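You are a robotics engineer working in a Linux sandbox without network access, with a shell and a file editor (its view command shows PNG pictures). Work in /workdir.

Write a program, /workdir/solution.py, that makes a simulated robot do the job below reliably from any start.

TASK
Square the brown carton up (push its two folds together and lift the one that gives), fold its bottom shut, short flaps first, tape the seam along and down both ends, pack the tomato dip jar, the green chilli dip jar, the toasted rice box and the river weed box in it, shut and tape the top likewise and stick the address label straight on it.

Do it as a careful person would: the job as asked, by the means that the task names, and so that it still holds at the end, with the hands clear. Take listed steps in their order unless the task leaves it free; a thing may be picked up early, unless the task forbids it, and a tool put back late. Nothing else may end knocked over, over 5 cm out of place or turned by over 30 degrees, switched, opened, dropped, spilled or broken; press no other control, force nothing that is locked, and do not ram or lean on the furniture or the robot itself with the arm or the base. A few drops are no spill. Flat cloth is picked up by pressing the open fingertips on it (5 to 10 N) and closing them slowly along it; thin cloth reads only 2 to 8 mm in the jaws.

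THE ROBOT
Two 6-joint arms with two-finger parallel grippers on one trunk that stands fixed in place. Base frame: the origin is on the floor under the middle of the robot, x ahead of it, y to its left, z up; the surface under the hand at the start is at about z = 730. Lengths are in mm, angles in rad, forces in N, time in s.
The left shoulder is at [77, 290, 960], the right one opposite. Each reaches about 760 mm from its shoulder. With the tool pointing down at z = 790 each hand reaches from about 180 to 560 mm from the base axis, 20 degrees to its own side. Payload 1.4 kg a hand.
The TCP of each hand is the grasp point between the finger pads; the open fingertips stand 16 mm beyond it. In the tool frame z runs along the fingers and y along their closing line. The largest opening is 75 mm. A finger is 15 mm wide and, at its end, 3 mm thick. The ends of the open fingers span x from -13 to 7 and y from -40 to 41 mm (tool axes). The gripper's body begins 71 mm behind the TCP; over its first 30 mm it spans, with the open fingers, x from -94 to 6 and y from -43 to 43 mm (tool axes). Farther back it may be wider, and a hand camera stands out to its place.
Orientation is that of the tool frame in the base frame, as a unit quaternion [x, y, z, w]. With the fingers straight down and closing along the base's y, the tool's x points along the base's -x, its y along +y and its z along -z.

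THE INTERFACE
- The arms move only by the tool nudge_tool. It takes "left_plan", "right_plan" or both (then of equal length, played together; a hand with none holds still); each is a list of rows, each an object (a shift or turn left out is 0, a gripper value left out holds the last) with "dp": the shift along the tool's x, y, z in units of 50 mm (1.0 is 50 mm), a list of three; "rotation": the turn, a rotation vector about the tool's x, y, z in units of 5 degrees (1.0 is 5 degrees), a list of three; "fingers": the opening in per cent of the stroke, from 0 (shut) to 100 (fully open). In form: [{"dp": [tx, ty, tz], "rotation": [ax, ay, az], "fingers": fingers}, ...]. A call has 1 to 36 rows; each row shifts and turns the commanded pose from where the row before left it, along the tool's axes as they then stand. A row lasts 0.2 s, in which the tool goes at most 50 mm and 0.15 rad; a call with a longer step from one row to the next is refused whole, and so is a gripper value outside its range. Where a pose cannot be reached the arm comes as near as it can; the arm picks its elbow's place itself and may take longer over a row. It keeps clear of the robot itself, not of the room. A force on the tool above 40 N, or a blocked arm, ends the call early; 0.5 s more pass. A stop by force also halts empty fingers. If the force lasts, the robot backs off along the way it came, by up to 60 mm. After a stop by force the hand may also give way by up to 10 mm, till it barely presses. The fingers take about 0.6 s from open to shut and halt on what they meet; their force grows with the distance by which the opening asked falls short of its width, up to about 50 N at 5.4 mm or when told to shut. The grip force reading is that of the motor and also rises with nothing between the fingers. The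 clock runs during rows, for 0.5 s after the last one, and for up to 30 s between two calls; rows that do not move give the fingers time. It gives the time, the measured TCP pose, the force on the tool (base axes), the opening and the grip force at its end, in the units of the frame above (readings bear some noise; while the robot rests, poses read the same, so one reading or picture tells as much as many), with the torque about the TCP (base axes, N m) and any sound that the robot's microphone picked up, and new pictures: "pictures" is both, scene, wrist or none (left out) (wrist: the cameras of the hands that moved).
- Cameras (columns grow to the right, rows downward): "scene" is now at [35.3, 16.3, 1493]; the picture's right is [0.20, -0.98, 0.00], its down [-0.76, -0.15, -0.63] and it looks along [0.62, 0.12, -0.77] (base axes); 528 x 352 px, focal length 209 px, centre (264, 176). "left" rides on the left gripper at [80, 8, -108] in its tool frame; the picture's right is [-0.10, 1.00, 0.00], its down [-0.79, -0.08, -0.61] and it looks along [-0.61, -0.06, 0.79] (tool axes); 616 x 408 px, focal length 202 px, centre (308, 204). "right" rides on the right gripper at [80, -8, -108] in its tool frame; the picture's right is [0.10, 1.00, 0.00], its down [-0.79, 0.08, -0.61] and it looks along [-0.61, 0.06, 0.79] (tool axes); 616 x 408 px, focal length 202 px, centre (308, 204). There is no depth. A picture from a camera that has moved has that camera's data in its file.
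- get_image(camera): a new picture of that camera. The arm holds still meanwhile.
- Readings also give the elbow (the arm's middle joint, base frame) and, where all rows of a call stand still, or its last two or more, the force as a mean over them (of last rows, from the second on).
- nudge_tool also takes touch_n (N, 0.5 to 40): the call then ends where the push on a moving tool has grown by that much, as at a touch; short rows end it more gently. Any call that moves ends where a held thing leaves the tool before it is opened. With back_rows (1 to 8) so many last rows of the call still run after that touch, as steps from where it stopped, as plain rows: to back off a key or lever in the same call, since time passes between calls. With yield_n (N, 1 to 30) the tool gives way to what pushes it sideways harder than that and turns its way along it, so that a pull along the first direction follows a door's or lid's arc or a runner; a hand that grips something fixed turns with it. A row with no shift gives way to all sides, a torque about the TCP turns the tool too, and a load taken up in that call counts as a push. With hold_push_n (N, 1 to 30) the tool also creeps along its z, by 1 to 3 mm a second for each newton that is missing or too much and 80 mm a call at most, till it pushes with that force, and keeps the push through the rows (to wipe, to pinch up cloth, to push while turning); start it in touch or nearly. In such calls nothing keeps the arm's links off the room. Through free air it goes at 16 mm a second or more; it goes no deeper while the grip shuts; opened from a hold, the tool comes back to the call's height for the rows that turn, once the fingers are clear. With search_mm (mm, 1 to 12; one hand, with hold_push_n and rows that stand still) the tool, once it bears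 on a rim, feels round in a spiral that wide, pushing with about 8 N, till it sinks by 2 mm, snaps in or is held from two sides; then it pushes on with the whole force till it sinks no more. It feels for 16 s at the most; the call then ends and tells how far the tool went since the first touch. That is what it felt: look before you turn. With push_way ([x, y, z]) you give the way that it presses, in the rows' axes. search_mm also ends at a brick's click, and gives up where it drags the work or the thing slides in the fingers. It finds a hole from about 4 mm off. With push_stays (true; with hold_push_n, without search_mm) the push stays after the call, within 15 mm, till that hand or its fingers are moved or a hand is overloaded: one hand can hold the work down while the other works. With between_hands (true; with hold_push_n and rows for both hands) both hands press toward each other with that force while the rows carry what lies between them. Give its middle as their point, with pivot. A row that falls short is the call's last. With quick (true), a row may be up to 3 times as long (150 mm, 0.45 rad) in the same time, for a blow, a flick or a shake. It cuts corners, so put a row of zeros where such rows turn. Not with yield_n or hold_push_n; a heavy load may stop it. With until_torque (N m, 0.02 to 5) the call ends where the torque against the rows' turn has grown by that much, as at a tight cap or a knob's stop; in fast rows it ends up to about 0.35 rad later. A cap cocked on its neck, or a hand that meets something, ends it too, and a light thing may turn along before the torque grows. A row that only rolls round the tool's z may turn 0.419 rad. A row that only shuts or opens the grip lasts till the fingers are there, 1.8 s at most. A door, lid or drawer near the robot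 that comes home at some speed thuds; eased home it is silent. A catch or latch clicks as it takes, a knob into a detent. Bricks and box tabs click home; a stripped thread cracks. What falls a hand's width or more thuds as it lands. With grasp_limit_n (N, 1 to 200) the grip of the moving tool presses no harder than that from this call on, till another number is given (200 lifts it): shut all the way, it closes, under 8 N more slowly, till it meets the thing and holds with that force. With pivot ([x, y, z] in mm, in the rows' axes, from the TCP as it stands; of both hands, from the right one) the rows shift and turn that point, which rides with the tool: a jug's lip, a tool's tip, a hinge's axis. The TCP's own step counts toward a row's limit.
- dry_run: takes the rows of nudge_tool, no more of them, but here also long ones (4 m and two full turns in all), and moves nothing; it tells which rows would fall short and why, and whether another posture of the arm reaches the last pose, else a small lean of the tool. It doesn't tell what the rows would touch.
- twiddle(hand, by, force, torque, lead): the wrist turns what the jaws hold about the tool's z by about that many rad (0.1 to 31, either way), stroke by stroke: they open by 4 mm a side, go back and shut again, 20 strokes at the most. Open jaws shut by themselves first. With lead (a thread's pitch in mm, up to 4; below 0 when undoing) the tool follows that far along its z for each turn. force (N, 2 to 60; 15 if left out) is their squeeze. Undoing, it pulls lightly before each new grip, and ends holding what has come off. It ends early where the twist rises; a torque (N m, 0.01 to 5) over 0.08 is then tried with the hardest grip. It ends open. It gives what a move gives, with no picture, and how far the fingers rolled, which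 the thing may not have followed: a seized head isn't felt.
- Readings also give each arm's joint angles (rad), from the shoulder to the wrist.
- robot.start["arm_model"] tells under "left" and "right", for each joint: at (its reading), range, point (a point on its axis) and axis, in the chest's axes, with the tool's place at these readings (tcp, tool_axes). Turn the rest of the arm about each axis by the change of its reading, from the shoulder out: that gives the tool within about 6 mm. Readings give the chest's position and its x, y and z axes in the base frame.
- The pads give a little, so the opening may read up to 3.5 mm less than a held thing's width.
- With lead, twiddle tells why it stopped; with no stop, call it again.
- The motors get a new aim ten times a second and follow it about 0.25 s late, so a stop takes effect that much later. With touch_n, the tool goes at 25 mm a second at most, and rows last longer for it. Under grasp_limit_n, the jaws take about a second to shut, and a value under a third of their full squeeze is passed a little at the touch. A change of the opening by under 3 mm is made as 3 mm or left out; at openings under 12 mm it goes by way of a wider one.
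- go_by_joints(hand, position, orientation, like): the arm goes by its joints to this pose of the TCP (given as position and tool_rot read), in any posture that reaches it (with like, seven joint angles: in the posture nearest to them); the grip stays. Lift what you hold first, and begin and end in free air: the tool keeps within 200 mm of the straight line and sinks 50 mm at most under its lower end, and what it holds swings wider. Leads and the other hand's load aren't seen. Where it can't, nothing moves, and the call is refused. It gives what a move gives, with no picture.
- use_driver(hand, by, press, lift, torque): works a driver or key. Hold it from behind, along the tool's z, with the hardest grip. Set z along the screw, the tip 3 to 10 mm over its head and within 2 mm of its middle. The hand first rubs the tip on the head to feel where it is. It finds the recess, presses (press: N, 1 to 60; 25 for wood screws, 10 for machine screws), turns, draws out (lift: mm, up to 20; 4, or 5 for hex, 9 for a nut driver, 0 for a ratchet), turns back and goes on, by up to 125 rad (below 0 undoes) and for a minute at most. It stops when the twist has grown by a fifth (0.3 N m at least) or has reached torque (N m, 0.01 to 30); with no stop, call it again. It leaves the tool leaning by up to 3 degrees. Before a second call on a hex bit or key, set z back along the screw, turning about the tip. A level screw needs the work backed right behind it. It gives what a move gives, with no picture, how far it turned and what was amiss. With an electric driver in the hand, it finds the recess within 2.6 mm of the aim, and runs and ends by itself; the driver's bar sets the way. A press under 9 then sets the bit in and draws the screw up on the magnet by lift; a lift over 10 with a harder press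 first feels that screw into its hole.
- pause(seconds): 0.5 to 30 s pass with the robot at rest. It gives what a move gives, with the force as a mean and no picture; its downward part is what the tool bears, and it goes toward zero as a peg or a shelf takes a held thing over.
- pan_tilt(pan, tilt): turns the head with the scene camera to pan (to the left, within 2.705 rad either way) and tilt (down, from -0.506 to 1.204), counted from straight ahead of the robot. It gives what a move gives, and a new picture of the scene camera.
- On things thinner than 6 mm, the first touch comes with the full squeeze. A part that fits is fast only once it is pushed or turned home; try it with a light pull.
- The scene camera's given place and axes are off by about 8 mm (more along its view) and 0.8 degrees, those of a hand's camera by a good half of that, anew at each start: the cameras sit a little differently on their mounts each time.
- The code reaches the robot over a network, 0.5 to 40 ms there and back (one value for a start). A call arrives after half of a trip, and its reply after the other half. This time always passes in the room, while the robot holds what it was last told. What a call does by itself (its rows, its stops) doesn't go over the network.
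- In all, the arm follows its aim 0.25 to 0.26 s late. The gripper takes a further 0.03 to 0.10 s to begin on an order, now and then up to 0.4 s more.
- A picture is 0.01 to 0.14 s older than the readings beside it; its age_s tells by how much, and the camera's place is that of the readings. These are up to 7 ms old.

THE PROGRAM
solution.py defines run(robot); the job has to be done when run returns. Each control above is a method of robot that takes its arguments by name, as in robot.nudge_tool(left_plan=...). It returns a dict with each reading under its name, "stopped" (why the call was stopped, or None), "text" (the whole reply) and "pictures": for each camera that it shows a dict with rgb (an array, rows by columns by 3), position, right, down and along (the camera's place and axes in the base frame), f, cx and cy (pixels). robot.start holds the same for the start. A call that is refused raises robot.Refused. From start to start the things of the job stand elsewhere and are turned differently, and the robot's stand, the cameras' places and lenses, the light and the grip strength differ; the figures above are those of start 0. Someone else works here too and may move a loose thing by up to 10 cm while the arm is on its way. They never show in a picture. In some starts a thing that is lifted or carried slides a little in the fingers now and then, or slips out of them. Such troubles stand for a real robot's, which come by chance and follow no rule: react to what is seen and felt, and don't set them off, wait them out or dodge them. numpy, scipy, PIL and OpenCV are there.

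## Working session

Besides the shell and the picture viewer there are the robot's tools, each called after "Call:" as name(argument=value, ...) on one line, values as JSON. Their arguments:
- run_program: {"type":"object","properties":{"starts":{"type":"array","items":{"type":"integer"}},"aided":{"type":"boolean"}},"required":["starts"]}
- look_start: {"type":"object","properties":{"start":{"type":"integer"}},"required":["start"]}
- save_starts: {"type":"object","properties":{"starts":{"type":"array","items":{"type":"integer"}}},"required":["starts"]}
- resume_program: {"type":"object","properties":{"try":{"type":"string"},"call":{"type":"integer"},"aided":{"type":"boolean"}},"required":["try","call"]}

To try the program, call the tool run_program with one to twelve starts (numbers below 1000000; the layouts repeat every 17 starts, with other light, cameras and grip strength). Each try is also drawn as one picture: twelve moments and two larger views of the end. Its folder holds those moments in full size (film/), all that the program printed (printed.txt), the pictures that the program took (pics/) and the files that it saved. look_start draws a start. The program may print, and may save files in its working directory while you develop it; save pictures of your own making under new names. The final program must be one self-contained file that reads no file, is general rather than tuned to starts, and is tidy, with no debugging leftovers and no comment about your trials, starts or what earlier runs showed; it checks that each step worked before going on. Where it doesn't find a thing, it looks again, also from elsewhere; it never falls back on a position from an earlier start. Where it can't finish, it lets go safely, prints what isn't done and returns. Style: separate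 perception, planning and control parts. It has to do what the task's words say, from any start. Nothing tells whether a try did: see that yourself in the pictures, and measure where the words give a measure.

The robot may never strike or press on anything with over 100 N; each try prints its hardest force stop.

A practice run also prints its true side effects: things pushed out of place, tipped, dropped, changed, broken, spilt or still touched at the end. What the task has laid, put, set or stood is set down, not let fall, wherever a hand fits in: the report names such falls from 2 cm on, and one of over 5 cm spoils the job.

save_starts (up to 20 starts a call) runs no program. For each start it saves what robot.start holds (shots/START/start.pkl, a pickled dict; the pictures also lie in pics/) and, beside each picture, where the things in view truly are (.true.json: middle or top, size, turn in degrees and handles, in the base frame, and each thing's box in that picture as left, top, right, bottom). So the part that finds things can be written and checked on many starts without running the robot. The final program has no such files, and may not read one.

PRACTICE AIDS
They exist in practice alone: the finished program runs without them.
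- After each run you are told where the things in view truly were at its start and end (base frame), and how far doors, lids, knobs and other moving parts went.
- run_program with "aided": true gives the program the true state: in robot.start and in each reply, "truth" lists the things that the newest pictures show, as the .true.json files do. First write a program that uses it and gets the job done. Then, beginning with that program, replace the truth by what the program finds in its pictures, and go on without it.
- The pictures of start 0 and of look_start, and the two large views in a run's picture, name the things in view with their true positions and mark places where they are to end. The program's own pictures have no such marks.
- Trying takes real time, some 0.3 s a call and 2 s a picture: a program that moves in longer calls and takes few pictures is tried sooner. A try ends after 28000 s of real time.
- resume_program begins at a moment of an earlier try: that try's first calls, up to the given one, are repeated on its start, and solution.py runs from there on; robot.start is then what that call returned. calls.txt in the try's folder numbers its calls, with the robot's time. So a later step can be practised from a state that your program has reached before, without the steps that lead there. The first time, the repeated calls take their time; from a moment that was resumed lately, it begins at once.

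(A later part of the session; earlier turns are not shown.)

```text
start 1029: the program ran to its end; ended at 1505 s after 1092 calls; force stops 0; side effects: none; picture: runs/130_start1029/film.png
truly, at the start (base frame, mm): tomato dip jar middle [373.0, 111.0, 763.0], turned -58.0 degrees; brown carton inside top [453.0, -106.0, 808.0], turned -90.0 degrees; green chilli dip jar middle [665.0, 9.0, 763.0], turned 110.0 degrees; toasted rice box middle [557.0, 68.0, 750.0], turned 4.0 degrees; river weed box middle [488.0, 149.0, 747.0], turned -91.0 degrees; address label middle [660.0, 124.0, 805.0], turned -90.0 degrees; brown carton left bottom flap middle [413.0, -76.0, 738.0], turned to 0.0 degrees (shut 90.0, open 0.0); brown carton front bottom flap middle [409.0, -106.0, 732.0], turned to 0.0 degrees (shut 90.0, open 0.0); copper die middle [466.0, 280.0, 742.0], turned -90.0 degrees; brown carton back bottom flap middle [409.0, -256.0, 741.0], turned to 0.0 degrees (shut 90.0, open 0.0); brown carton left wall middle [495.0, -76.0, 738.0], turned to 2.0 degrees (shut 90.0, open 0.0); brass die middle [466.0, 360.0, 742.0], turned -90.0 degrees; brown carton back wall middle [495.0, -256.0, 741.0], turned to 178.0 degrees (shut 90.0, open 0.0); hand wheel middle [561.0, 280.0, 737.0], turned -90.0 degrees; brown carton left top flap middle [577.0, -76.0, 738.0], turned to 0.0 degrees (shut 90.0, open 0.0); brown carton front top flap middle [581.0, -106.0, 732.0], turned to 0.0 degrees (shut 90.0, open 0.0)
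truly, at the end (base frame, mm): brown carton middle [549.0, -91.0, 780.0], turned -51.0 degrees; tomato dip jar middle [474.0, -57.0, 770.0], turned 65.0 degrees; address label middle [515.0, -128.0, 830.0], turned -140.0 degrees; black die middle [466.0, 440.0, 742.0], turned -90.0 degrees; brass die middle [466.0, 360.0, 742.0], turned -90.0 degrees; copper die middle [466.0, 280.0, 742.0], turned -90.0 degrees; wing nut middle [561.0, 440.0, 740.0], turned -90.0 degrees; wing nut middle [561.0, 365.0, 740.0], turned -90.0 degrees; noodle press base middle [518.0, 630.0, 818.0], turned -90.0 degrees; hand wheel middle [561.0, 280.0, 737.0], turned -90.0 degrees
truly, parts that move: brown carton left bottom flap turns from 90 (shut) to 0 (open) degrees: 0 at the start, 0 to 100 on the way, 89.7 at the end; brown carton front bottom flap turns from 90 (shut) to 0 (open) degrees: 0 at the start, -1.9 to 90.3 on the way, 90 at the end; brown carton back bottom flap turns from 90 (shut) to 0 (open) degrees: 0 at the start, -25.5 to 90.3 on the way, 90 at the end; brown carton left wall turns from 90 (shut) to 0 (open) degrees: 2 at the start, 2 to 135 on the way, 89.4 at the end; brown carton back wall turns from 90 (shut) to 0 (open) degrees: 178 at the start, 45 to 178 on the way, 90.6 at the end; brown carton left top flap turns from 90 (shut) to 0 (open) degrees: 0 at the start, 0 to 104.8 on the way, 89.8 at the end; brown carton front top flap turns from 90 (shut) to 0 (open) degrees: 0 at the start, -7.7 to 90.3 on the way, 90.1 at the end; brown carton back top flap turns from 90 (shut) to 0 (open) degrees: 0 at the start, -6.5 to 90.3 on the way, 89.8 at the end
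The carton is packed, taped and labelled.

start 1030: the program ran to its end; ended at 1374 s after 1024 calls; force stops 0; side effects: none; picture: runs/130_start1030/film.png
truly, at the start (base frame, mm): brown carton middle [426.0, -116.0, 732.0], turned -83.0 degrees; tomato dip jar middle [320.0, 80.0, 763.0], turned -3.0 degrees; brown carton inside top [384.0, -120.0, 808.0], turned -83.0 degrees; green chilli dip jar middle [367.0, 161.0, 763.0], turned 76.0 degrees; toasted rice box middle [422.0, 60.0, 750.0], turned 99.0 degrees; river weed box middle [491.0, 151.0, 747.0], turned -38.0 degrees; address label middle [589.0, 92.0, 805.0], turned -86.0 degrees; brown carton left bottom flap middle [340.0, -95.0, 738.0], turned to 0.0 degrees (shut 90.0, open 0.0); brown carton front bottom flap middle [340.0, -126.0, 732.0], turned to 0.0 degrees (shut 90.0, open 0.0); brown carton left wall middle [422.0, -86.0, 738.0], turned to 2.0 degrees (shut 90.0, open 0.0); brown carton back bottom flap middle [357.0, -275.0, 741.0], turned to 0.0 degrees (shut 90.0, open 0.0); copper die middle [416.0, 280.0, 742.0], turned -90.0 degrees; brown carton back wall middle [443.0, -264.0, 741.0], turned to 178.0 degrees (shut 90.0, open 0.0); brown carton left top flap middle [504.0, -76.0, 738.0], turned to 0.0 degrees (shut 90.0, open 0.0); brown carton front top flap middle [511.0, -105.0, 732.0], turned to 0.0 degrees (shut 90.0, open 0.0); brass die middle [416.0, 360.0, 742.0], turned -90.0 degrees
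truly, at the end (base frame, mm): brown carton middle [551.0, -96.0, 780.0], turned -51.0 degrees; tomato dip jar middle [478.0, -60.0, 770.0], turned -41.0 degrees; address label middle [517.0, -126.0, 831.0], turned -138.0 degrees; black die middle [416.0, 440.0, 742.0], turned -90.0 degrees; brass die middle [416.0, 360.0, 742.0], turned -90.0 degrees; copper die middle [416.0, 280.0, 742.0], turned -90.0 degrees; wing nut middle [511.0, 440.0, 740.0], turned -90.0 degrees; wing nut middle [511.0, 365.0, 740.0], turned -90.0 degrees; noodle press base middle [468.0, 630.0, 818.0], turned -90.0 degrees; hand wheel middle [511.0, 280.0, 737.0], turned -90.0 degrees; red tape gun middle [454.0, -494.0, 759.0], turned 3.0 degrees
truly, parts that move: brown carton left bottom flap turns from 90 (shut) to 0 (open) degrees: 0 at the start, 0 to 108 on the way, 89.7 at the end; brown carton front bottom flap turns from 90 (shut) to 0 (open) degrees: 0 at the start, -1.8 to 90.3 on the way, 90 at the end; brown carton left wall turns from 90 (shut) to 0 (open) degrees: 2 at the start, 2 to 135 on the way, 89.6 at the end; brown carton back bottom flap turns from 90 (shut) to 0 (open) degrees: 0 at the start, -19.7 to 90.3 on the way, 90 at the end; brown carton back wall turns from 90 (shut) to 0 (open) degrees: 178 at the start, 45 to 178 on the way, 90.4 at the end; brown carton left top flap turns from 90 (shut) to 0 (open) degrees: 0 at the start, 0 to 103.9 on the way, 89.9 at the end; brown carton front top flap turns from 90 (shut) to 0 (open) degrees: 0 at the start, -7.4 to 90.3 on the way, 90.2 at the end; brown carton back top flap turns from 90 (shut) to 0 (open) degrees: 0 at the start, -7.5 to 90.3 on the way, 89.9 at the end
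The carton is packed, taped and labelled.

start 1031: the program ran to its end; ended at 1652 s after 1189 calls; force stops 0; side effects: none; picture: runs/130_start1031/film.png
truly, at the start (base frame, mm): brown carton middle [400.0, -66.0, 732.0], turned -88.0 degrees; tomato dip jar middle [496.0, 73.0, 763.0], turned 179.0 degrees; brown carton inside top [358.0, -68.0, 808.0], turned -88.0 degrees; green chilli dip jar middle [398.0, 101.0, 763.0], turned 28.0 degrees; toasted rice box middle [643.0, -155.0, 750.0], turned -161.0 degrees; river weed box middle [568.0, 162.0, 747.0], turned 66.0 degrees; address label middle [669.0, 131.0, 805.0], turned -85.0 degrees; brown carton front bottom flap middle [314.0, -69.0, 732.0], turned to 0.0 degrees (shut 90.0, open 0.0); brown carton left bottom flap middle [316.0, -39.0, 738.0], turned to 0.0 degrees (shut 90.0, open 0.0); brown carton back bottom flap middle [319.0, -219.0, 741.0], turned to 0.0 degrees (shut 90.0, open 0.0); brown carton left wall middle [399.0, -36.0, 738.0], turned to 2.0 degrees (shut 90.0, open 0.0); brown carton back wall middle [405.0, -216.0, 741.0], turned to 178.0 degrees (shut 90.0, open 0.0); brown carton left top flap middle [481.0, -33.0, 738.0], turned to 0.0 degrees (shut 90.0, open 0.0); brown carton front top flap middle [486.0, -63.0, 732.0], turned to 0.0 degrees (shut 90.0, open 0.0); black die middle [466.0, 440.0, 742.0], turned -90.0 degrees; brown carton back top flap middle [492.0, -213.0, 741.0], turned to 0.0 degrees (shut 90.0, open 0.0)
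truly, at the end (base frame, mm): brown carton middle [550.0, -92.0, 780.0], turned -49.0 degrees; tomato dip jar middle [475.0, -58.0, 770.0], turned -16.0 degrees; address label middle [518.0, -134.0, 830.0], turned -137.0 degrees; black die middle [466.0, 440.0, 742.0], turned -90.0 degrees; brass die middle [466.0, 360.0, 742.0], turned -90.0 degrees; copper die middle [466.0, 280.0, 742.0], turned -90.0 degrees; wing nut middle [561.0, 440.0, 740.0], turned -90.0 degrees; wing nut middle [561.0, 365.0, 740.0], turned -90.0 degrees; noodle press base middle [518.0, 630.0, 818.0], turned -90.0 degrees; hand wheel middle [561.0, 280.0, 737.0], turned -90.0 degrees
truly, parts that move: brown carton front bottom flap turns from 90 (shut) to 0 (open) degrees: 0 at the start, -2.9 to 90.3 on the way, 90 at the end; brown carton left bottom flap turns from 90 (shut) to 0 (open) degrees: 0 at the start, 0 to 104.1 on the way, 89.7 at the end; brown carton back bottom flap turns from 90 (shut) to 0 (open) degrees: 0 at the start, -26.3 to 90.3 on the way, 90 at the end; brown carton left wall turns from 90 (shut) to 0 (open) degrees: 2 at the start, 2 to 135 on the way, 88.6 at the end; brown carton back wall turns from 90 (shut) to 0 (open) degrees: 178 at the start, 45 to 178 on the way, 91.4 at the end; brown carton left top flap turns from 90 (shut) to 0 (open) degrees: 0 at the start, -0.4 to 103.8 on the way, 89.9 at the end; brown carton front top flap turns from 90 (shut) to 0 (open) degrees: 0 at the start, -8.4 to 90.3 on the way, 90.2 at the end; brown carton back top flap turns from 90 (shut) to 0 (open) degrees: 0 at the start, -5.3 to 90.3 on the way, 89.9 at the end
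Trouble with the step 'stand it bottom up': the right hand cannot reach a place
The carton is packed, taped and labelled.

start 1032: the program ran to its end; ended at 1508 s after 1106 calls; force stops 0; side effects: none; picture: runs/130_start1032/film.png
truly, at the start (base frame, mm): brown carton middle [420.0, -143.0, 732.0], turned -69.0 degrees; tomato dip jar middle [396.0, 89.0, 763.0], turned 56.0 degrees; brown carton inside top [381.0, -158.0, 808.0], turned -69.0 degrees; green chilli dip jar middle [366.0, 186.0, 763.0], turned -10.0 degrees; toasted rice box middle [593.0, 24.0, 750.0], turned 136.0 degrees; river weed box middle [609.0, 167.0, 747.0], turned -173.0 degrees; address label middle [687.0, 130.0, 805.0], turned -91.0 degrees; brown carton left bottom flap middle [332.0, -144.0, 738.0], turned to 0.0 degrees (shut 90.0, open 0.0); brown carton front bottom flap middle [339.0, -174.0, 732.0], turned to 0.0 degrees (shut 90.0, open 0.0); brown carton left wall middle [410.0, -115.0, 738.0], turned to 2.0 degrees (shut 90.0, open 0.0); brown carton back bottom flap middle [392.0, -314.0, 741.0], turned to 0.0 degrees (shut 90.0, open 0.0); brown carton back wall middle [473.0, -284.0, 741.0], turned to 178.0 degrees (shut 90.0, open 0.0); brown carton left top flap middle [487.0, -86.0, 738.0], turned to 0.0 degrees (shut 90.0, open 0.0); brown carton front top flap middle [501.0, -113.0, 732.0], turned to 0.0 degrees (shut 90.0, open 0.0); black die middle [466.0, 440.0, 742.0], turned -90.0 degrees; brown carton back top flap middle [554.0, -253.0, 741.0], turned to 0.0 degrees (shut 90.0, open 0.0)
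truly, at the end (base frame, mm): brown carton middle [551.0, -93.0, 780.0], turned -52.0 degrees; tomato dip jar middle [477.0, -57.0, 770.0], turned -153.0 degrees; address label middle [512.0, -126.0, 830.0], turned -142.0 degrees; black die middle [466.0, 440.0, 742.0], turned -90.0 degrees; brass die middle [466.0, 360.0, 742.0], turned -90.0 degrees; copper die middle [466.0, 280.0, 742.0], turned -90.0 degrees; wing nut middle [561.0, 440.0, 740.0], turned -90.0 degrees; wing nut middle [561.0, 365.0, 740.0], turned -90.0 degrees; noodle press base middle [518.0, 630.0, 818.0], turned -90.0 degrees; hand wheel middle [561.0, 280.0, 737.0], turned -90.0 degrees
truly, parts that move: brown carton left bottom flap turns from 90 (shut) to 0 (open) degrees: 0 at the start, 0 to 104.2 on the way, 89.7 at the end; brown carton front bottom flap turns from 90 (shut) to 0 (open) degrees: 0 at the start, -2.4 to 90.3 on the way, 90 at the end; brown carton left wall turns from 90 (shut) to 0 (open) degrees: 2 at the start, 2 to 135 on the way, 89 at the end; brown carton back bottom flap turns from 90 (shut) to 0 (open) degrees: 0 at the start, -27.2 to 90.3 on the way, 90 at the end; brown carton back wall turns from 90 (shut) to 0 (open) degrees: 178 at the start, 45 to 178 on the way, 91 at the end; brown carton left top flap turns from 90 (shut) to 0 (open) degrees: 0 at the start, 0 to 98.9 on the way, 89.8 at the end; brown carton front top flap turns from 90 (shut) to 0 (open) degrees: 0 at the start, -9.1 to 90.3 on the way, 90.2 at the end; brown carton back top flap turns from 90 (shut) to 0 (open) degrees: 0 at the start, -0.7 to 90.3 on the way, 89.9 at the end
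The carton is packed, taped and labelled.

start 1033: the program ran to its end; ended at 1586 s after 1176 calls; force stops 1, the hardest at 40 N; side effects: none; picture: runs/130_start1033/film.png
truly, at the start (base frame, mm): tomato dip jar middle [510.0, 81.0, 763.0], turned -78.0 degrees; brown carton inside top [530.0, -128.0, 808.0], turned -127.0 degrees; green chilli dip jar middle [425.0, 62.0, 763.0], turned -164.0 degrees; toasted rice box middle [575.0, 175.0, 750.0], turned -55.0 degrees; river weed box middle [416.0, 166.0, 747.0], turned -154.0 degrees; address label middle [732.0, 130.0, 805.0], turned -88.0 degrees; brown carton back bottom flap middle [405.0, -222.0, 741.0], turned to 0.0 degrees (shut 90.0, open 0.0); brown carton right bottom flap middle [390.0, -248.0, 734.0], turned to -0.0 degrees (shut 90.0, open 0.0); brown carton back wall middle [474.0, -273.0, 741.0], turned to 178.0 degrees (shut 90.0, open 0.0); brown carton front bottom flap middle [494.0, -101.0, 732.0], turned to 0.0 degrees (shut 90.0, open 0.0); brown carton left bottom flap middle [516.0, -79.0, 738.0], turned to 0.0 degrees (shut 90.0, open 0.0); brown carton back top flap middle [544.0, -325.0, 741.0], turned to 0.0 degrees (shut 90.0, open 0.0); brown carton left wall middle [582.0, -129.0, 738.0], turned to 2.0 degrees (shut 90.0, open 0.0); black die middle [516.0, 440.0, 742.0], turned -90.0 degrees; brown carton front top flap middle [633.0, -204.0, 732.0], turned to 0.0 degrees (shut 90.0, open 0.0); brass die middle [516.0, 360.0, 742.0], turned -90.0 degrees
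truly, at the end (base frame, mm): brown carton middle [554.0, -85.0, 780.0], turned -50.0 degrees; address label middle [516.0, -116.0, 830.0], turned -140.0 degrees; black die middle [516.0, 440.0, 742.0], turned -90.0 degrees; brass die middle [516.0, 360.0, 742.0], turned -90.0 degrees; copper die middle [516.0, 280.0, 742.0], turned -90.0 degrees
truly, parts that move: brown carton back bottom flap turns from 90 (shut) to 0 (open) degrees: 0 at the start, -24.1 to 90.3 on the way, 90 at the end; brown carton right bottom flap turns from 90 (shut) to 0 (open) degrees: -0 at the start, -0 to 150.7 on the way, 89.7 at the end; brown carton back wall turns from 90 (shut) to 0 (open) degrees: 178 at the start, 45 to 178 on the way, 91.5 at the end; brown carton front bottom flap turns from 90 (shut) to 0 (open) degrees: 0 at the start, -3.5 to 90.3 on the way, 90 at the end; brown carton left bottom flap turns from 90 (shut) to 0 (open) degrees: 0 at the start, 0 to 104.5 on the way, 89.7 at the end; brown carton back top flap turns from 90 (shut) to 0 (open) degrees: 0 at the start, -1.5 to 90.3 on the way, 89.9 at the end; brown carton left wall turns from 90 (shut) to 0 (open) degrees: 2 at the start, 2 to 135 on the way, 88.5 at the end; brown carton front top flap turns from 90 (shut) to 0 (open) degrees: 0 at the start, -8.8 to 90.3 on the way, 90.2 at the end
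Trouble with the step 'fold its top': a move ended early: stopped in row 13 (left hand): the force on the tool passed its limit at 40 N (the readings are from after the stop); the commanded pose is now the measured one
The carton is packed, taped and labelled.
```

```bash
cd /workdir; cat src/39_label.py src/65_label.py; grep -n "class Label" -A32 src/10_geometry.py; awk '{d=$2-p; p=$2; if(NR>1085 && NR<1215) printf "%s:%s%.1f ",$1,substr($4,1,2),d}' runs/130_start1026/calls.txt | cut -c1-1800; echo; ls runs/130_start1026/pics | grep png | sort -n | awk -F_ '$1>1130' | head -70 | tr '\n' ' '
```

```text
class LabellingPlanner(PackingPlanner):
    """Plans how the left hand lays the label on the far long flap, and how the right one presses it on."""
    DABS = ((0, 42), (-24, 42), (24, 42), (0, -14), (0, -42), (-24, -42), (24, -42))

    def label_place(self):
        """The label's pose on the carton, with its gripped end to the left."""
        return self.world["carton"].seam("top") * Pose((0, -28, 0), rz(90))

    @staticmethod
    def laying(place, grip, slope, height=0):
        """The tool's pose, sloping down by an angle, that brings the label's gripped end over its place."""
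        turn = rx(-slope - np.degrees(np.arcsin(grip.R[..., 2, 2])))
        return place * Pose(Label.GRIPPED + height * Z, turn) * Pose(-Label.GRIPPED) * grip

    def label_grip(self):
        """The left hand's hold on the label's free end, and the slope with which it lays the label."""
        label, carton = self.world["address label"], self.world["carton"]
        pitch, roll, slope = grid((65, 70, 75, 80), (-90, 90), (18, 22, 26, 30))
        grips = tip_pose(Label.GRIPPED, down(90, pitch, roll))
        taking, laying = label.pose * grips, self.laying(self.label_place(), grips, slope, 9)
        demands = [Demand(self.space(self.left, 30, touch=[label.feeder()], skip=[label.name], other=None),
                          [taking.backed(50).moved(60 * Z), taking.backed(50), taking], 8, 0.2),
                   Demand(self.space(self.left, 12, touch=[carton], other=None), [laying.moved(90 * Z), laying, laying.backed(50)], 5, 0.2)]
        row = choose("take the label", demands, (80 - pitch) / 100 + np.abs(slope - 22) / 60)
        return Hold(self.left, grips[row], 30, 50), slope[row]

    def dab(self, place, points):
        """A right fingertip that presses on some points of the label, given as frames."""
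        space = self.space(self.right, 0, touch=[self.world["carton"]], skip=["address label"])
        frames = [place * Pose((*point, 0)) for point in points]
        return best_of([option[::-1] for option in self.press(self.right, np.zeros(3), frames, space)], "press the label on")[0], frames

    # ---------------------------------------------------------------- the label

    def stick_label(self):
        """Lay the label on the carton, pin it there while the fingers leave it, and press all of it on."""
        arm, label = self.left, self.world.things.get("address label")
        if label and self.carton.contains(label):
            return
        if label:
            self.keep_in_place("top")
            self.take_label()
        hold, slope = arm.holds[1], self.slope
        self.go(arm, self.plan.laying(self.plan.label_place(), hold.pose, slope, 90))
        self.rig.settle(arm)
        if not self.eyes.check_grip(arm) and label and self.eyes.find(label):
            self.release(hold)
            raise Trouble("the label stayed on its feeder")
        self.locate(self.carton, arm)
        place = self.plan.label_place()
        self.move(arm, self.plan.laying(place, hold.pose, slope, 70), speed=50)
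        self.world.put(Label().at(place))
        for height in (35, 9):
            self.rig.settle(arm, within=1.5, tries=1)
            self.move(arm, self.plan.laying(place, hold.pose, slope, height), speed=50)
        self.rig.settle(arm, within=1.5, tries=1)
        arm.held = None
        touch, (pin,) = self.plan.dab(place, [(0, 15)])
        self.press_on(touch, pin)
        self.rig.grip(arm, 12)
        arm.holds = None
        self.move(arm, [arm.goal.moved(-50 * place.R[:, 1]), arm.goal.moved(50 * Z - 70 * place.R[:, 1])], speed=35)
        self.lift_off(self.right, touch)
        self.park(arm)

    def take_label(self):
        def plan(label):
            hold, _ = chosen = self.plan.label_grip()
            return chosen, lambda label: {arm: Go(hold.hover(label.pose).moved(60 * Z), hold.opening)}

        arm = self.left
        label, (hold, self.slope) = self.approach("address label", plan)
        grip, back = label.pose * hold.pose, -label.pose.R[:, 1]
        self.world.put(label.feeder())
        self.move(arm, hold.hover(label.pose), speed=80)
        self.rig.settle(arm)
        self.grasp(label, hold)
        self.move(arm, [grip.moved(25 * back + 10 * Z), grip.moved(60 * back + 60 * Z)], speed=50)
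        arm.take(label.drooping(arm.pose), hold)
        del self.world.things[label.name]

    def press_on(self, touch, frame):
        arm = self.right
        self.go(arm, touch.pose(frame, 25 * Z), 0)
        self.rig.settle(arm, within=2, tries=1)
        self.move(arm, touch.pose(frame), speed=60)
        self.bear({arm: Go(push=-6 * Z, at=touch.tip)})

    def smooth_label(self):
        """Press the label on all over, and see that it lies straight and within the carton's top."""
        touch, frames = self.plan.dab(self.world["address label"].pose, self.plan.DABS)
        for frame in frames:
            self.press_on(touch, frame)
            self.lift_off(self.right, touch)
        self.park(self.right)
        seam = self.locate(self.carton).seam("top")
        fit = self.eyes.fit([self.rig.look("scene")], self.world["address label"])
        if not fit:
            raise Trouble("the label was not seen on the carton")
        corners = seam.local(fit.thing.bodies()[0])
        if abs(fit.thing.pose.R[:, 0] @ seam.R[:, 0]) > sin(6) or (np.abs(corners[:, :2]) > Carton.HALF[::2] + 3).any():
            raise Trouble("the label does not lie straight on the carton")
488:class Label(Thing):
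489-    """The address label. Its y runs along it, away from the end that overhangs the feeder."""
490-    WIDTH, LENGTH, FEEDER_TOP = 76.0, 114.0, 75.0
491-    GIRTH, GRIPPED, DROOP = 0.0, vec(0, -41, 0), 15.0
492-    SLIP = vec(6, 2, 6, *np.radians([6, 5, 2]))
493-
494-    def __init__(self):
495-        super().__init__("address label", [Solid(Pose(), (self.WIDTH + 1, self.LENGTH + 1, 0.2))], ["white"])
496-        self.pose = on_table(0, 0, 0, self.FEEDER_TOP)
497-
498-    def drooping(self, tool):
499-        """The label as it hangs from the fingers of a tool that has pulled it off the feeder."""
500-        tilt = np.degrees(np.arcsin(-tool.R[2, 2])) + self.DROOP
501-        return self.at(Pose(tool(FINGERTIP), rz(heading(self.pose.R[:, 0])) @ rx(-tilt)) * Pose(-self.GRIPPED))
502-
503-    def feeder(self):
504-        return Thing("label feeder", [block((-60, 60), (-34, 84), (-self.FEEDER_TOP, 0))]).at(self.pose)
505-
506-
507-class Gun(Thing):
508-    """The tape gun. Its frame is under its middle as it lies, x toward its head."""
509-    ROLLER, ROLLER_RADIUS = vec(141, -50, 29), 12.0
510-    GIRTH, WEIGHT, BALANCE, DRAGGING = 22.0, 4.3, vec(30, -5, 25), 10.0
511-    ROLL, HANDLE = vec(38, 10, 29), vec(-86.5, -17, 29)
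512-    COVERS = [Solid(Pose(ROLL - Z), (100, 100, 46), True)]
513-
514-    def __init__(self):
515-        shape = [Solid(Pose(self.ROLL), (105, 105, 56), True), Solid(Pose(self.HANDLE), (134, 22, 36)),
516-                 Solid(Pose(self.ROLLER), (24, 24, 56), True), Solid(Pose((118, -26, 29), rz(-55)), (50, 20, 56)),
517-                 Solid(Pose((0, -3, 3)), (70, 50, 6))]
518-        marks = [Solid(Pose(self.ROLL + (0, 0, 25)), (73, 73, 1), True), Solid(Pose(self.HANDLE), (127.5, 17.5, 29.5))]
519-        super().__init__("tape gun", shape, ["red"], marks, turns=range(0, 360, 8))
520-
1086:ge0.0 1087:nu3.3 1088:nu0.7 1089:nu0.8 1090:nu0.8 1091:nu0.7 1092:nu0.8 1093:ge0.0 1094:ge0.1 1095:nu4.5 1096:ge0.1 1097:ge0.0 1098:nu4.0 1099:ge0.0 1100:nu5.7 1101:ge0.0 1102:ge0.0 1103:nu5.1 1104:go0.7 1105:ge0.0 1106:ge0.1 1107:nu4.5 1108:nu3.9 1109:ge0.0 1110:ge0.1 1111:nu5.2 1112:ge0.0 1113:ge0.1 1114:nu3.3 1115:nu0.8 1116:nu0.8 1117:nu0.7 1118:nu0.8 1119:nu0.7 1120:ge0.0 1121:ge0.1 1122:nu4.6 1123:ge0.1 1124:ge0.0 1125:nu3.9 1126:ge0.0 1127:nu5.7 1128:ge0.0 1129:ge0.1 1130:nu5.1 1131:ge0.1 1132:ge0.0 1133:nu4.6 1134:nu3.8 1135:ge0.0 1136:ge0.1 1137:nu5.2 1138:ge0.0 1139:ge0.1 1140:nu3.3 1141:nu0.8 1142:nu0.7 1143:nu0.8 1144:nu0.8 1145:nu0.7 1146:ge0.0 1147:ge0.1 1148:nu4.6 1149:ge0.0 1150:ge0.1 1151:nu4.0 1152:ge0.0 1153:nu5.7 1154:ge0.0 1155:ge0.1 1156:nu5.1 1157:ge0.1 1158:ge0.0 1159:nu4.6 1160:nu3.8 1161:ge0.0 1162:ge0.1 1163:nu5.2 1164:ge0.1 1165:ge0.0 1166:nu3.4 1167:nu0.8 1168:nu0.7 1169:nu0.8 1170:nu0.7 1171:nu0.8 1172:nu0.7 1173:ge0.1 1174:ge0.0 1175:nu4.6 1176:ge0.0 1177:ge0.1 1178:nu4.0 1179:ge0.0 1180:nu5.7 1181:ge0.0 1182:ge0.1 1183:nu5.2 1184:ge0.0 1185:ge0.0 1186:nu4.6 1187:nu3.9 1188:ge0.1 1189:ge0.0 1190:nu5.3 1191:ge0.0 1192:ge0.1 1193:nu3.5 1194:nu0.8 1195:nu0.8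 1196:nu0.7 1197:nu0.8 1198:nu0.7 1199:ge0.0 1200:ge0.1 1201:nu4.6 1202:ge0.0 1203:ge0.1 1204:nu4.0 1205:ge0.0 1206:nu5.7 1207:ge0.0 1208:ge0.1 1209:nu5.3 1210:ge0.0 1211:ge0.1 1212:nu4.5 1213:nu3.8 1214:go0.8 

1133_scene.png 1134_scene.png 1136_left.png 1137_scene.png 1139_scene.png 1141_right.png 1142_scene.png 1145_right.png 1146_scene.png 1149_left.png 1150_scene.png 1152_left.png 1153_scene.png 1160_scene.png 1161_scene.png 1163_left.png 1164_scene.png 1166_scene.png 1168_right.png 1169_scene.png 1171_right.png 1172_scene.png 1175_left.png 1176_scene.png 1178_left.png 1179_scene.png 1186_scene.png 1187_scene.png 1189_left.png 1190_scene.png 1192_scene.png 1194_right.png 1195_scene.png 1197_right.png 1198_scene.png 1201_left.png 1202_scene.png 1204_left.png 1205_scene.png 1213_scene.png 1214_scene.png 1216_left.png 1217_scene.png 1219_scene.png 1221_right.png 1222_scene.png 1224_right.png 1225_scene.png 1228_left.png 1229_scene.png 1231_left.png 1232_scene.png 1239_scene.png 1240_scene.png 1242_left.png 1243_scene.png 1245_scene.png 1247_right.png 1248_scene.png 1250_right.png 1251_scene.png 1255_left.png 1256_scene.png 1258_left.png 1259_scene.png 1268_scene.png 1269_scene.png 1271_left.png 1272_scene.png 1274_scene.png 
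```

```bash
cd /workdir; cmp solution.py old/solution_130.py && echo same; cat src/65_label.py; cat /tmp/seq.py; ls -d */ | head -30
```

```text
same

    # ---------------------------------------------------------------- the label

    def stick_label(self):
        """Lay the label on the carton, pin it there while the fingers leave it, and press all of it on."""
        arm, label = self.left, self.world.things.get("address label")
        if label and self.carton.contains(label):
            return
        if label:
            self.keep_in_place("top")
            self.take_label()
        hold, slope = arm.holds[1], self.slope
        self.go(arm, self.plan.laying(self.plan.label_place(), hold.pose, slope, 90))
        self.rig.settle(arm)
        if not self.eyes.check_grip(arm) and label and self.eyes.find(label):
            self.release(hold)
            raise Trouble("the label stayed on its feeder")
        self.locate(self.carton, arm)
        place = self.plan.label_place()
        self.move(arm, self.plan.laying(place, hold.pose, slope, 70), speed=50)
        self.world.put(Label().at(place))
        for height in (35, 9):
            self.rig.settle(arm, within=1.5, tries=1)
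            self.move(arm, self.plan.laying(place, hold.pose, slope, height), speed=50)
        self.rig.settle(arm, within=1.5, tries=1)
        arm.held = None
        touch, (pin,) = self.plan.dab(place, [(0, 15)])
        self.press_on(touch, pin)
        self.rig.grip(arm, 12)
        arm.holds = None
        self.move(arm, [arm.goal.moved(-50 * place.R[:, 1]), arm.goal.moved(50 * Z - 70 * place.R[:, 1])], speed=35)
        self.lift_off(self.right, touch)
        self.park(arm)

    def take_label(self):
        def plan(label):
            hold, _ = chosen = self.plan.label_grip()
            return chosen, lambda label: {arm: Go(hold.hover(label.pose).moved(60 * Z), hold.opening)}

        arm = self.left
        label, (hold, self.slope) = self.approach("address label", plan)
        grip, back = label.pose * hold.pose, -label.pose.R[:, 1]
        self.world.put(label.feeder())
        self.move(arm, hold.hover(label.pose), speed=80)
        self.rig.settle(arm)
        self.grasp(label, hold)
        self.move(arm, [grip.moved(25 * back + 10 * Z), grip.moved(60 * back + 60 * Z)], speed=50)
        arm.take(label.drooping(arm.pose), hold)
        del self.world.things[label.name]

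    def press_on(self, touch, frame):
        arm = self.right
        self.go(arm, touch.pose(frame, 25 * Z), 0)
        self.rig.settle(arm, within=2, tries=1)
        self.move(arm, touch.pose(frame), speed=60)
        self.bear({arm: Go(push=-6 * Z, at=touch.tip)})

    def smooth_label(self):
        """Press the label on all over, and see that it lies straight and within the carton's top."""
        touch, frames = self.plan.dab(self.world["address label"].pose, self.plan.DABS)
        for frame in frames:
            self.press_on(touch, frame)
            self.lift_off(self.right, touch)
        self.park(self.right)
        seam = self.locate(self.carton).seam("top")
        fit = self.eyes.fit([self.rig.look("scene")], self.world["address label"])
        if not fit:
            raise Trouble("the label was not seen on the carton")
        corners = seam.local(fit.thing.bodies()[0])
        if abs(fit.thing.pose.R[:, 0] @ seam.R[:, 0]) > sin(6) or (np.abs(corners[:, :2]) > Carton.HALF[::2] + 3).any():
            raise Trouble("the label does not lie straight on the carton")
import cv2,numpy as np,glob,sys
d=glob.glob(f'/workdir/runs/{sys.argv[1]}')[0]; lo,hi=int(sys.argv[2]),int(sys.argv[3]); cam=sys.argv[4] if len(sys.argv)>4 else 'scene'
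fs=sorted([f for f in glob.glob(d+f'/pics/*_{cam}.png') if lo<=int(f.split('/')[-1].split('_')[0])<=hi],key=lambda s:int(s.split('/')[-1].split('_')[0]))
if len(fs)>20: fs=[fs[int(i)] for i in np.linspace(0,len(fs)-1,20)]
out=[]
for f in fs:
    im=cv2.imread(f); h,w=im.shape[:2]
    a=cv2.resize(im[40:300,130:455] if cam=='scene' else im,(320,256),interpolation=cv2.INTER_AREA); cv2.putText(a,f.split('/')[-1][:-4],(4,16),0,.5,(0,0,255),2); out.append(a)
while len(out)%5: out.append(0*out[0])
cv2.imwrite('/workdir/pics/a.png',np.vstack([np.hstack(out[i:i+5]) for i in range(0,len(out),5)]))
__pycache__/
old/
pics/
runs/
shots/
src/
start0/
```

```bash
cd /workdir; cat src/39_label.py; cat src/70_run.py
```

```text
class LabellingPlanner(PackingPlanner):
    """Plans how the left hand lays the label on the far long flap, and how the right one presses it on."""
    DABS = ((0, 42), (-24, 42), (24, 42), (0, -14), (0, -42), (-24, -42), (24, -42))

    def label_place(self):
        """The label's pose on the carton, with its gripped end to the left."""
        return self.world["carton"].seam("top") * Pose((0, -28, 0), rz(90))

    @staticmethod
    def laying(place, grip, slope, height=0):
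        """The tool's pose, sloping down by an angle, that brings the label's gripped end over its place."""
        turn = rx(-slope - np.degrees(np.arcsin(grip.R[..., 2, 2])))
        return place * Pose(Label.GRIPPED + height * Z, turn) * Pose(-Label.GRIPPED) * grip

    def label_grip(self):
        """The left hand's hold on the label's free end, and the slope with which it lays the label."""
        label, carton = self.world["address label"], self.world["carton"]
        pitch, roll, slope = grid((65, 70, 75, 80), (-90, 90), (18, 22, 26, 30))
        grips = tip_pose(Label.GRIPPED, down(90, pitch, roll))
        taking, laying = label.pose * grips, self.laying(self.label_place(), grips, slope, 9)
        demands = [Demand(self.space(self.left, 30, touch=[label.feeder()], skip=[label.name], other=None),
                          [taking.backed(50).moved(60 * Z), taking.backed(50), taking], 8, 0.2),
                   Demand(self.space(self.left, 12, touch=[carton], other=None), [laying.moved(90 * Z), laying, laying.backed(50)], 5, 0.2)]
        row = choose("take the label", demands, (80 - pitch) / 100 + np.abs(slope - 22) / 60)
        return Hold(self.left, grips[row], 30, 50), slope[row]

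    def dab(self, place, points):
        """A right fingertip that presses on some points of the label, given as frames."""
        space = self.space(self.right, 0, touch=[self.world["carton"]], skip=["address label"])
        frames = [place * Pose((*point, 0)) for point in points]
        return best_of([option[::-1] for option in self.press(self.right, np.zeros(3), frames, space)], "press the label on")[0], frames

    # ---------------------------------------------------------------- the whole

    def steps(self):
        """What is to be done, in its order: the words for it, a method, and what that takes."""
        return [("find the things", self.survey),
                ("square the carton up", self.square_up),
                ("stand it bottom up", self.set_up, "bottom"),
                ("fold its bottom", self.fold_flaps, "bottom"),
                ("tape its bottom", self.tape, "bottom"),
                ("turn it over", self.set_up, "top"),
                *[(f"pack the {good.name}", self.pack, good.name) for good in GOODS],
                ("fold its top", self.fold_flaps, "top"),
                ("tape its top", self.tape, "top"),
                ("lay the label on it", self.stick_label),
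                ("press the label on", self.smooth_label)]

    def persist(self, words, method, *details):
        """Do a step, if need be in several attempts. Tells whether it is done."""
        for self.attempt in range(self.ATTEMPTS):
            try:
                method(*details)
                return True
            except Exception as trouble:
                print(f"Trouble with the step '{words}': {trouble}")
                self.recover()
        return False

    def recover(self):
        """Stop pushing, get both hands free and out of the way, and look at the table anew."""
        for remedy in (self.ease, self.free_hands, self.free_hands, self.look_anew):
            try:
                remedy()
            except Exception as trouble:
                print(f"Trouble in getting clear: {trouble}")

    def ease(self):
        self.move_all({arm: Go(arm.q, push=0 * Z) for arm in (self.left, self.right)}, speed=80)

    def free_hands(self):
        """Put back what the hands have taken up, but for a label that is still to be laid, and park them."""
        arms = (self.right, self.left)
        for arm in arms:
            if arm.holds and (arm.lost_hold or arm.holds[0].name in self.world.things):
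                self.let_go(arm)
        for arm in arms:
            self.move(arm, self.plan.retreat(arm), speed=70)
        for arm in sorted(arms, key=lambda arm: arm.holds is not None):
            if arm.holds and arm.holds[0].name in self.origins:
                self.set_down(arm, self.origins[arm.holds[0].name])
            self.park(arm)

    def look_anew(self):
        if self.place is not None:
            self.eyes.refresh()
            if not self.eyes.find_carton_among(self.carton.variants()):
                self.locate(self.carton, spread=Carton.LOOSE)
        while self.lost:
            self.look_round(self.world[self.lost.pop()])

    def do(self):
        """Do the job. Returns the words for the steps that are not done."""
        steps = self.steps()
        while steps and self.persist(*steps[0]):
            steps.pop(0)
        ending = [("put the tape gun back", self.return_gun), ("take the hands away", self.free_hands)]
        return [step[0] for step in steps] + [step[0] for step in ending if not self.persist(*step)]


def run(robot):
    undone = Job(Rig(robot)).do()
    print("Not done: " + "; ".join(undone) + "." if undone else "The carton is packed, taped and labelled.")
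```

```bash
cd /workdir; d=runs/130_start1026; ls $d; cat $d/printed.txt | head -40; grep -n -i "force\|stop" $d/calls.txt | tail -10; ls $d/pics | sed 's/_.*//' | sort -n | uniq | tail -80 | tr '\n' ' '; wc -l $d/calls.txt; sed -n '1050,1100p' $d/calls.txt | cut -c1-220
```

```text
calls.txt
film
film.png
pics
printed.txt
solution.py
Trouble with the step 'tape its bottom': the roller left its way
Trouble with the step 'lay the label on it': a move ended early: stopped in row 1 (left hand): the force on the tool passed its limit at 40 N (the readings are from after the stop); the commanded pose is now the measured one
Trouble with the step 'lay the label on it': the address label was not found
Trouble with the step 'lay the label on it': the address label was not found
Trouble with the step 'lay the label on it': the address label was not found
Trouble with the step 'lay the label on it': the address label was not found
Trouble with the step 'lay the label on it': the address label was not found
Trouble with the step 'lay the label on it': the address label was not found
Trouble with the step 'lay the label on it': the address label was not found
Not done: lay the label on it; press the label on.
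1136 1137 1139 1141 1142 1145 1146 1149 1150 1152 1153 1160 1161 1163 1164 1166 1168 1169 1171 1172 1175 1176 1178 1179 1186 1187 1189 1190 1192 1194 1195 1197 1198 1201 1202 1204 1205 1213 1214 1216 1217 1219 1221 1222 1224 1225 1228 1229 1231 1232 1239 1240 1242 1243 1245 1247 1248 1250 1251 1255 1256 1258 1259 1268 1269 1271 1272 1274 1276 1277 1279 1280 1283 1284 1286 1287 1294 1295 1297 1315 1278 runs/130_start1026/calls.txt
1050 1504.9 s nudge_tool
1051 1505.7 s nudge_tool
1052 1506.4 s nudge_tool
1053 1507.8 s nudge_tool
1054 1508.5 s nudge_tool
1055 1509.5 s nudge_tool
1056 1510.2 s nudge_tool
1057 1511.1 s nudge_tool
1058 1512.0 s nudge_tool
1059 1512.8 s nudge_tool
1060 1513.5 s nudge_tool
1061 1516.0 s nudge_tool
1062 1519.8 s nudge_tool
1063 1520.6 s go_by_joints
1064 1521.3 s nudge_tool
1065 1522.1 s nudge_tool
1066 1522.1 s get_image
1067 1522.2 s get_image
1068 1526.8 s nudge_tool
1069 1526.8 s get_image
1070 1526.9 s get_image
1071 1530.8 s nudge_tool
1072 1530.8 s get_image
1073 1536.4 s nudge_tool
1074 1537.2 s go_by_joints
1075 1537.2 s get_image
1076 1537.3 s get_image
1077 1542.3 s nudge_tool
1078 1542.4 s get_image
1079 1542.5 s get_image
1080 1546.9 s nudge_tool
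1081 1550.7 s nudge_tool
1082 1550.8 s get_image
1083 1550.8 s get_image
1084 1555.9 s nudge_tool
1085 1556.0 s get_image
1086 1556.0 s get_image
1087 1559.3 s nudge_tool
1088 1560.0 s nudge_tool
1089 1560.8 s nudge_tool
1090 1561.6 s nudge_tool
1091 1562.3 s nudge_tool
1092 1563.1 s nudge_tool
1093 1563.1 s get_image
1094 1563.2 s get_image
1095 1567.7 s nudge_tool
1096 1567.8 s get_image
1097 1567.8 s get_image
1098 1571.8 s nudge_tool
1099 1571.8 s get_image
1100 1577.5 s nudge_tool
```

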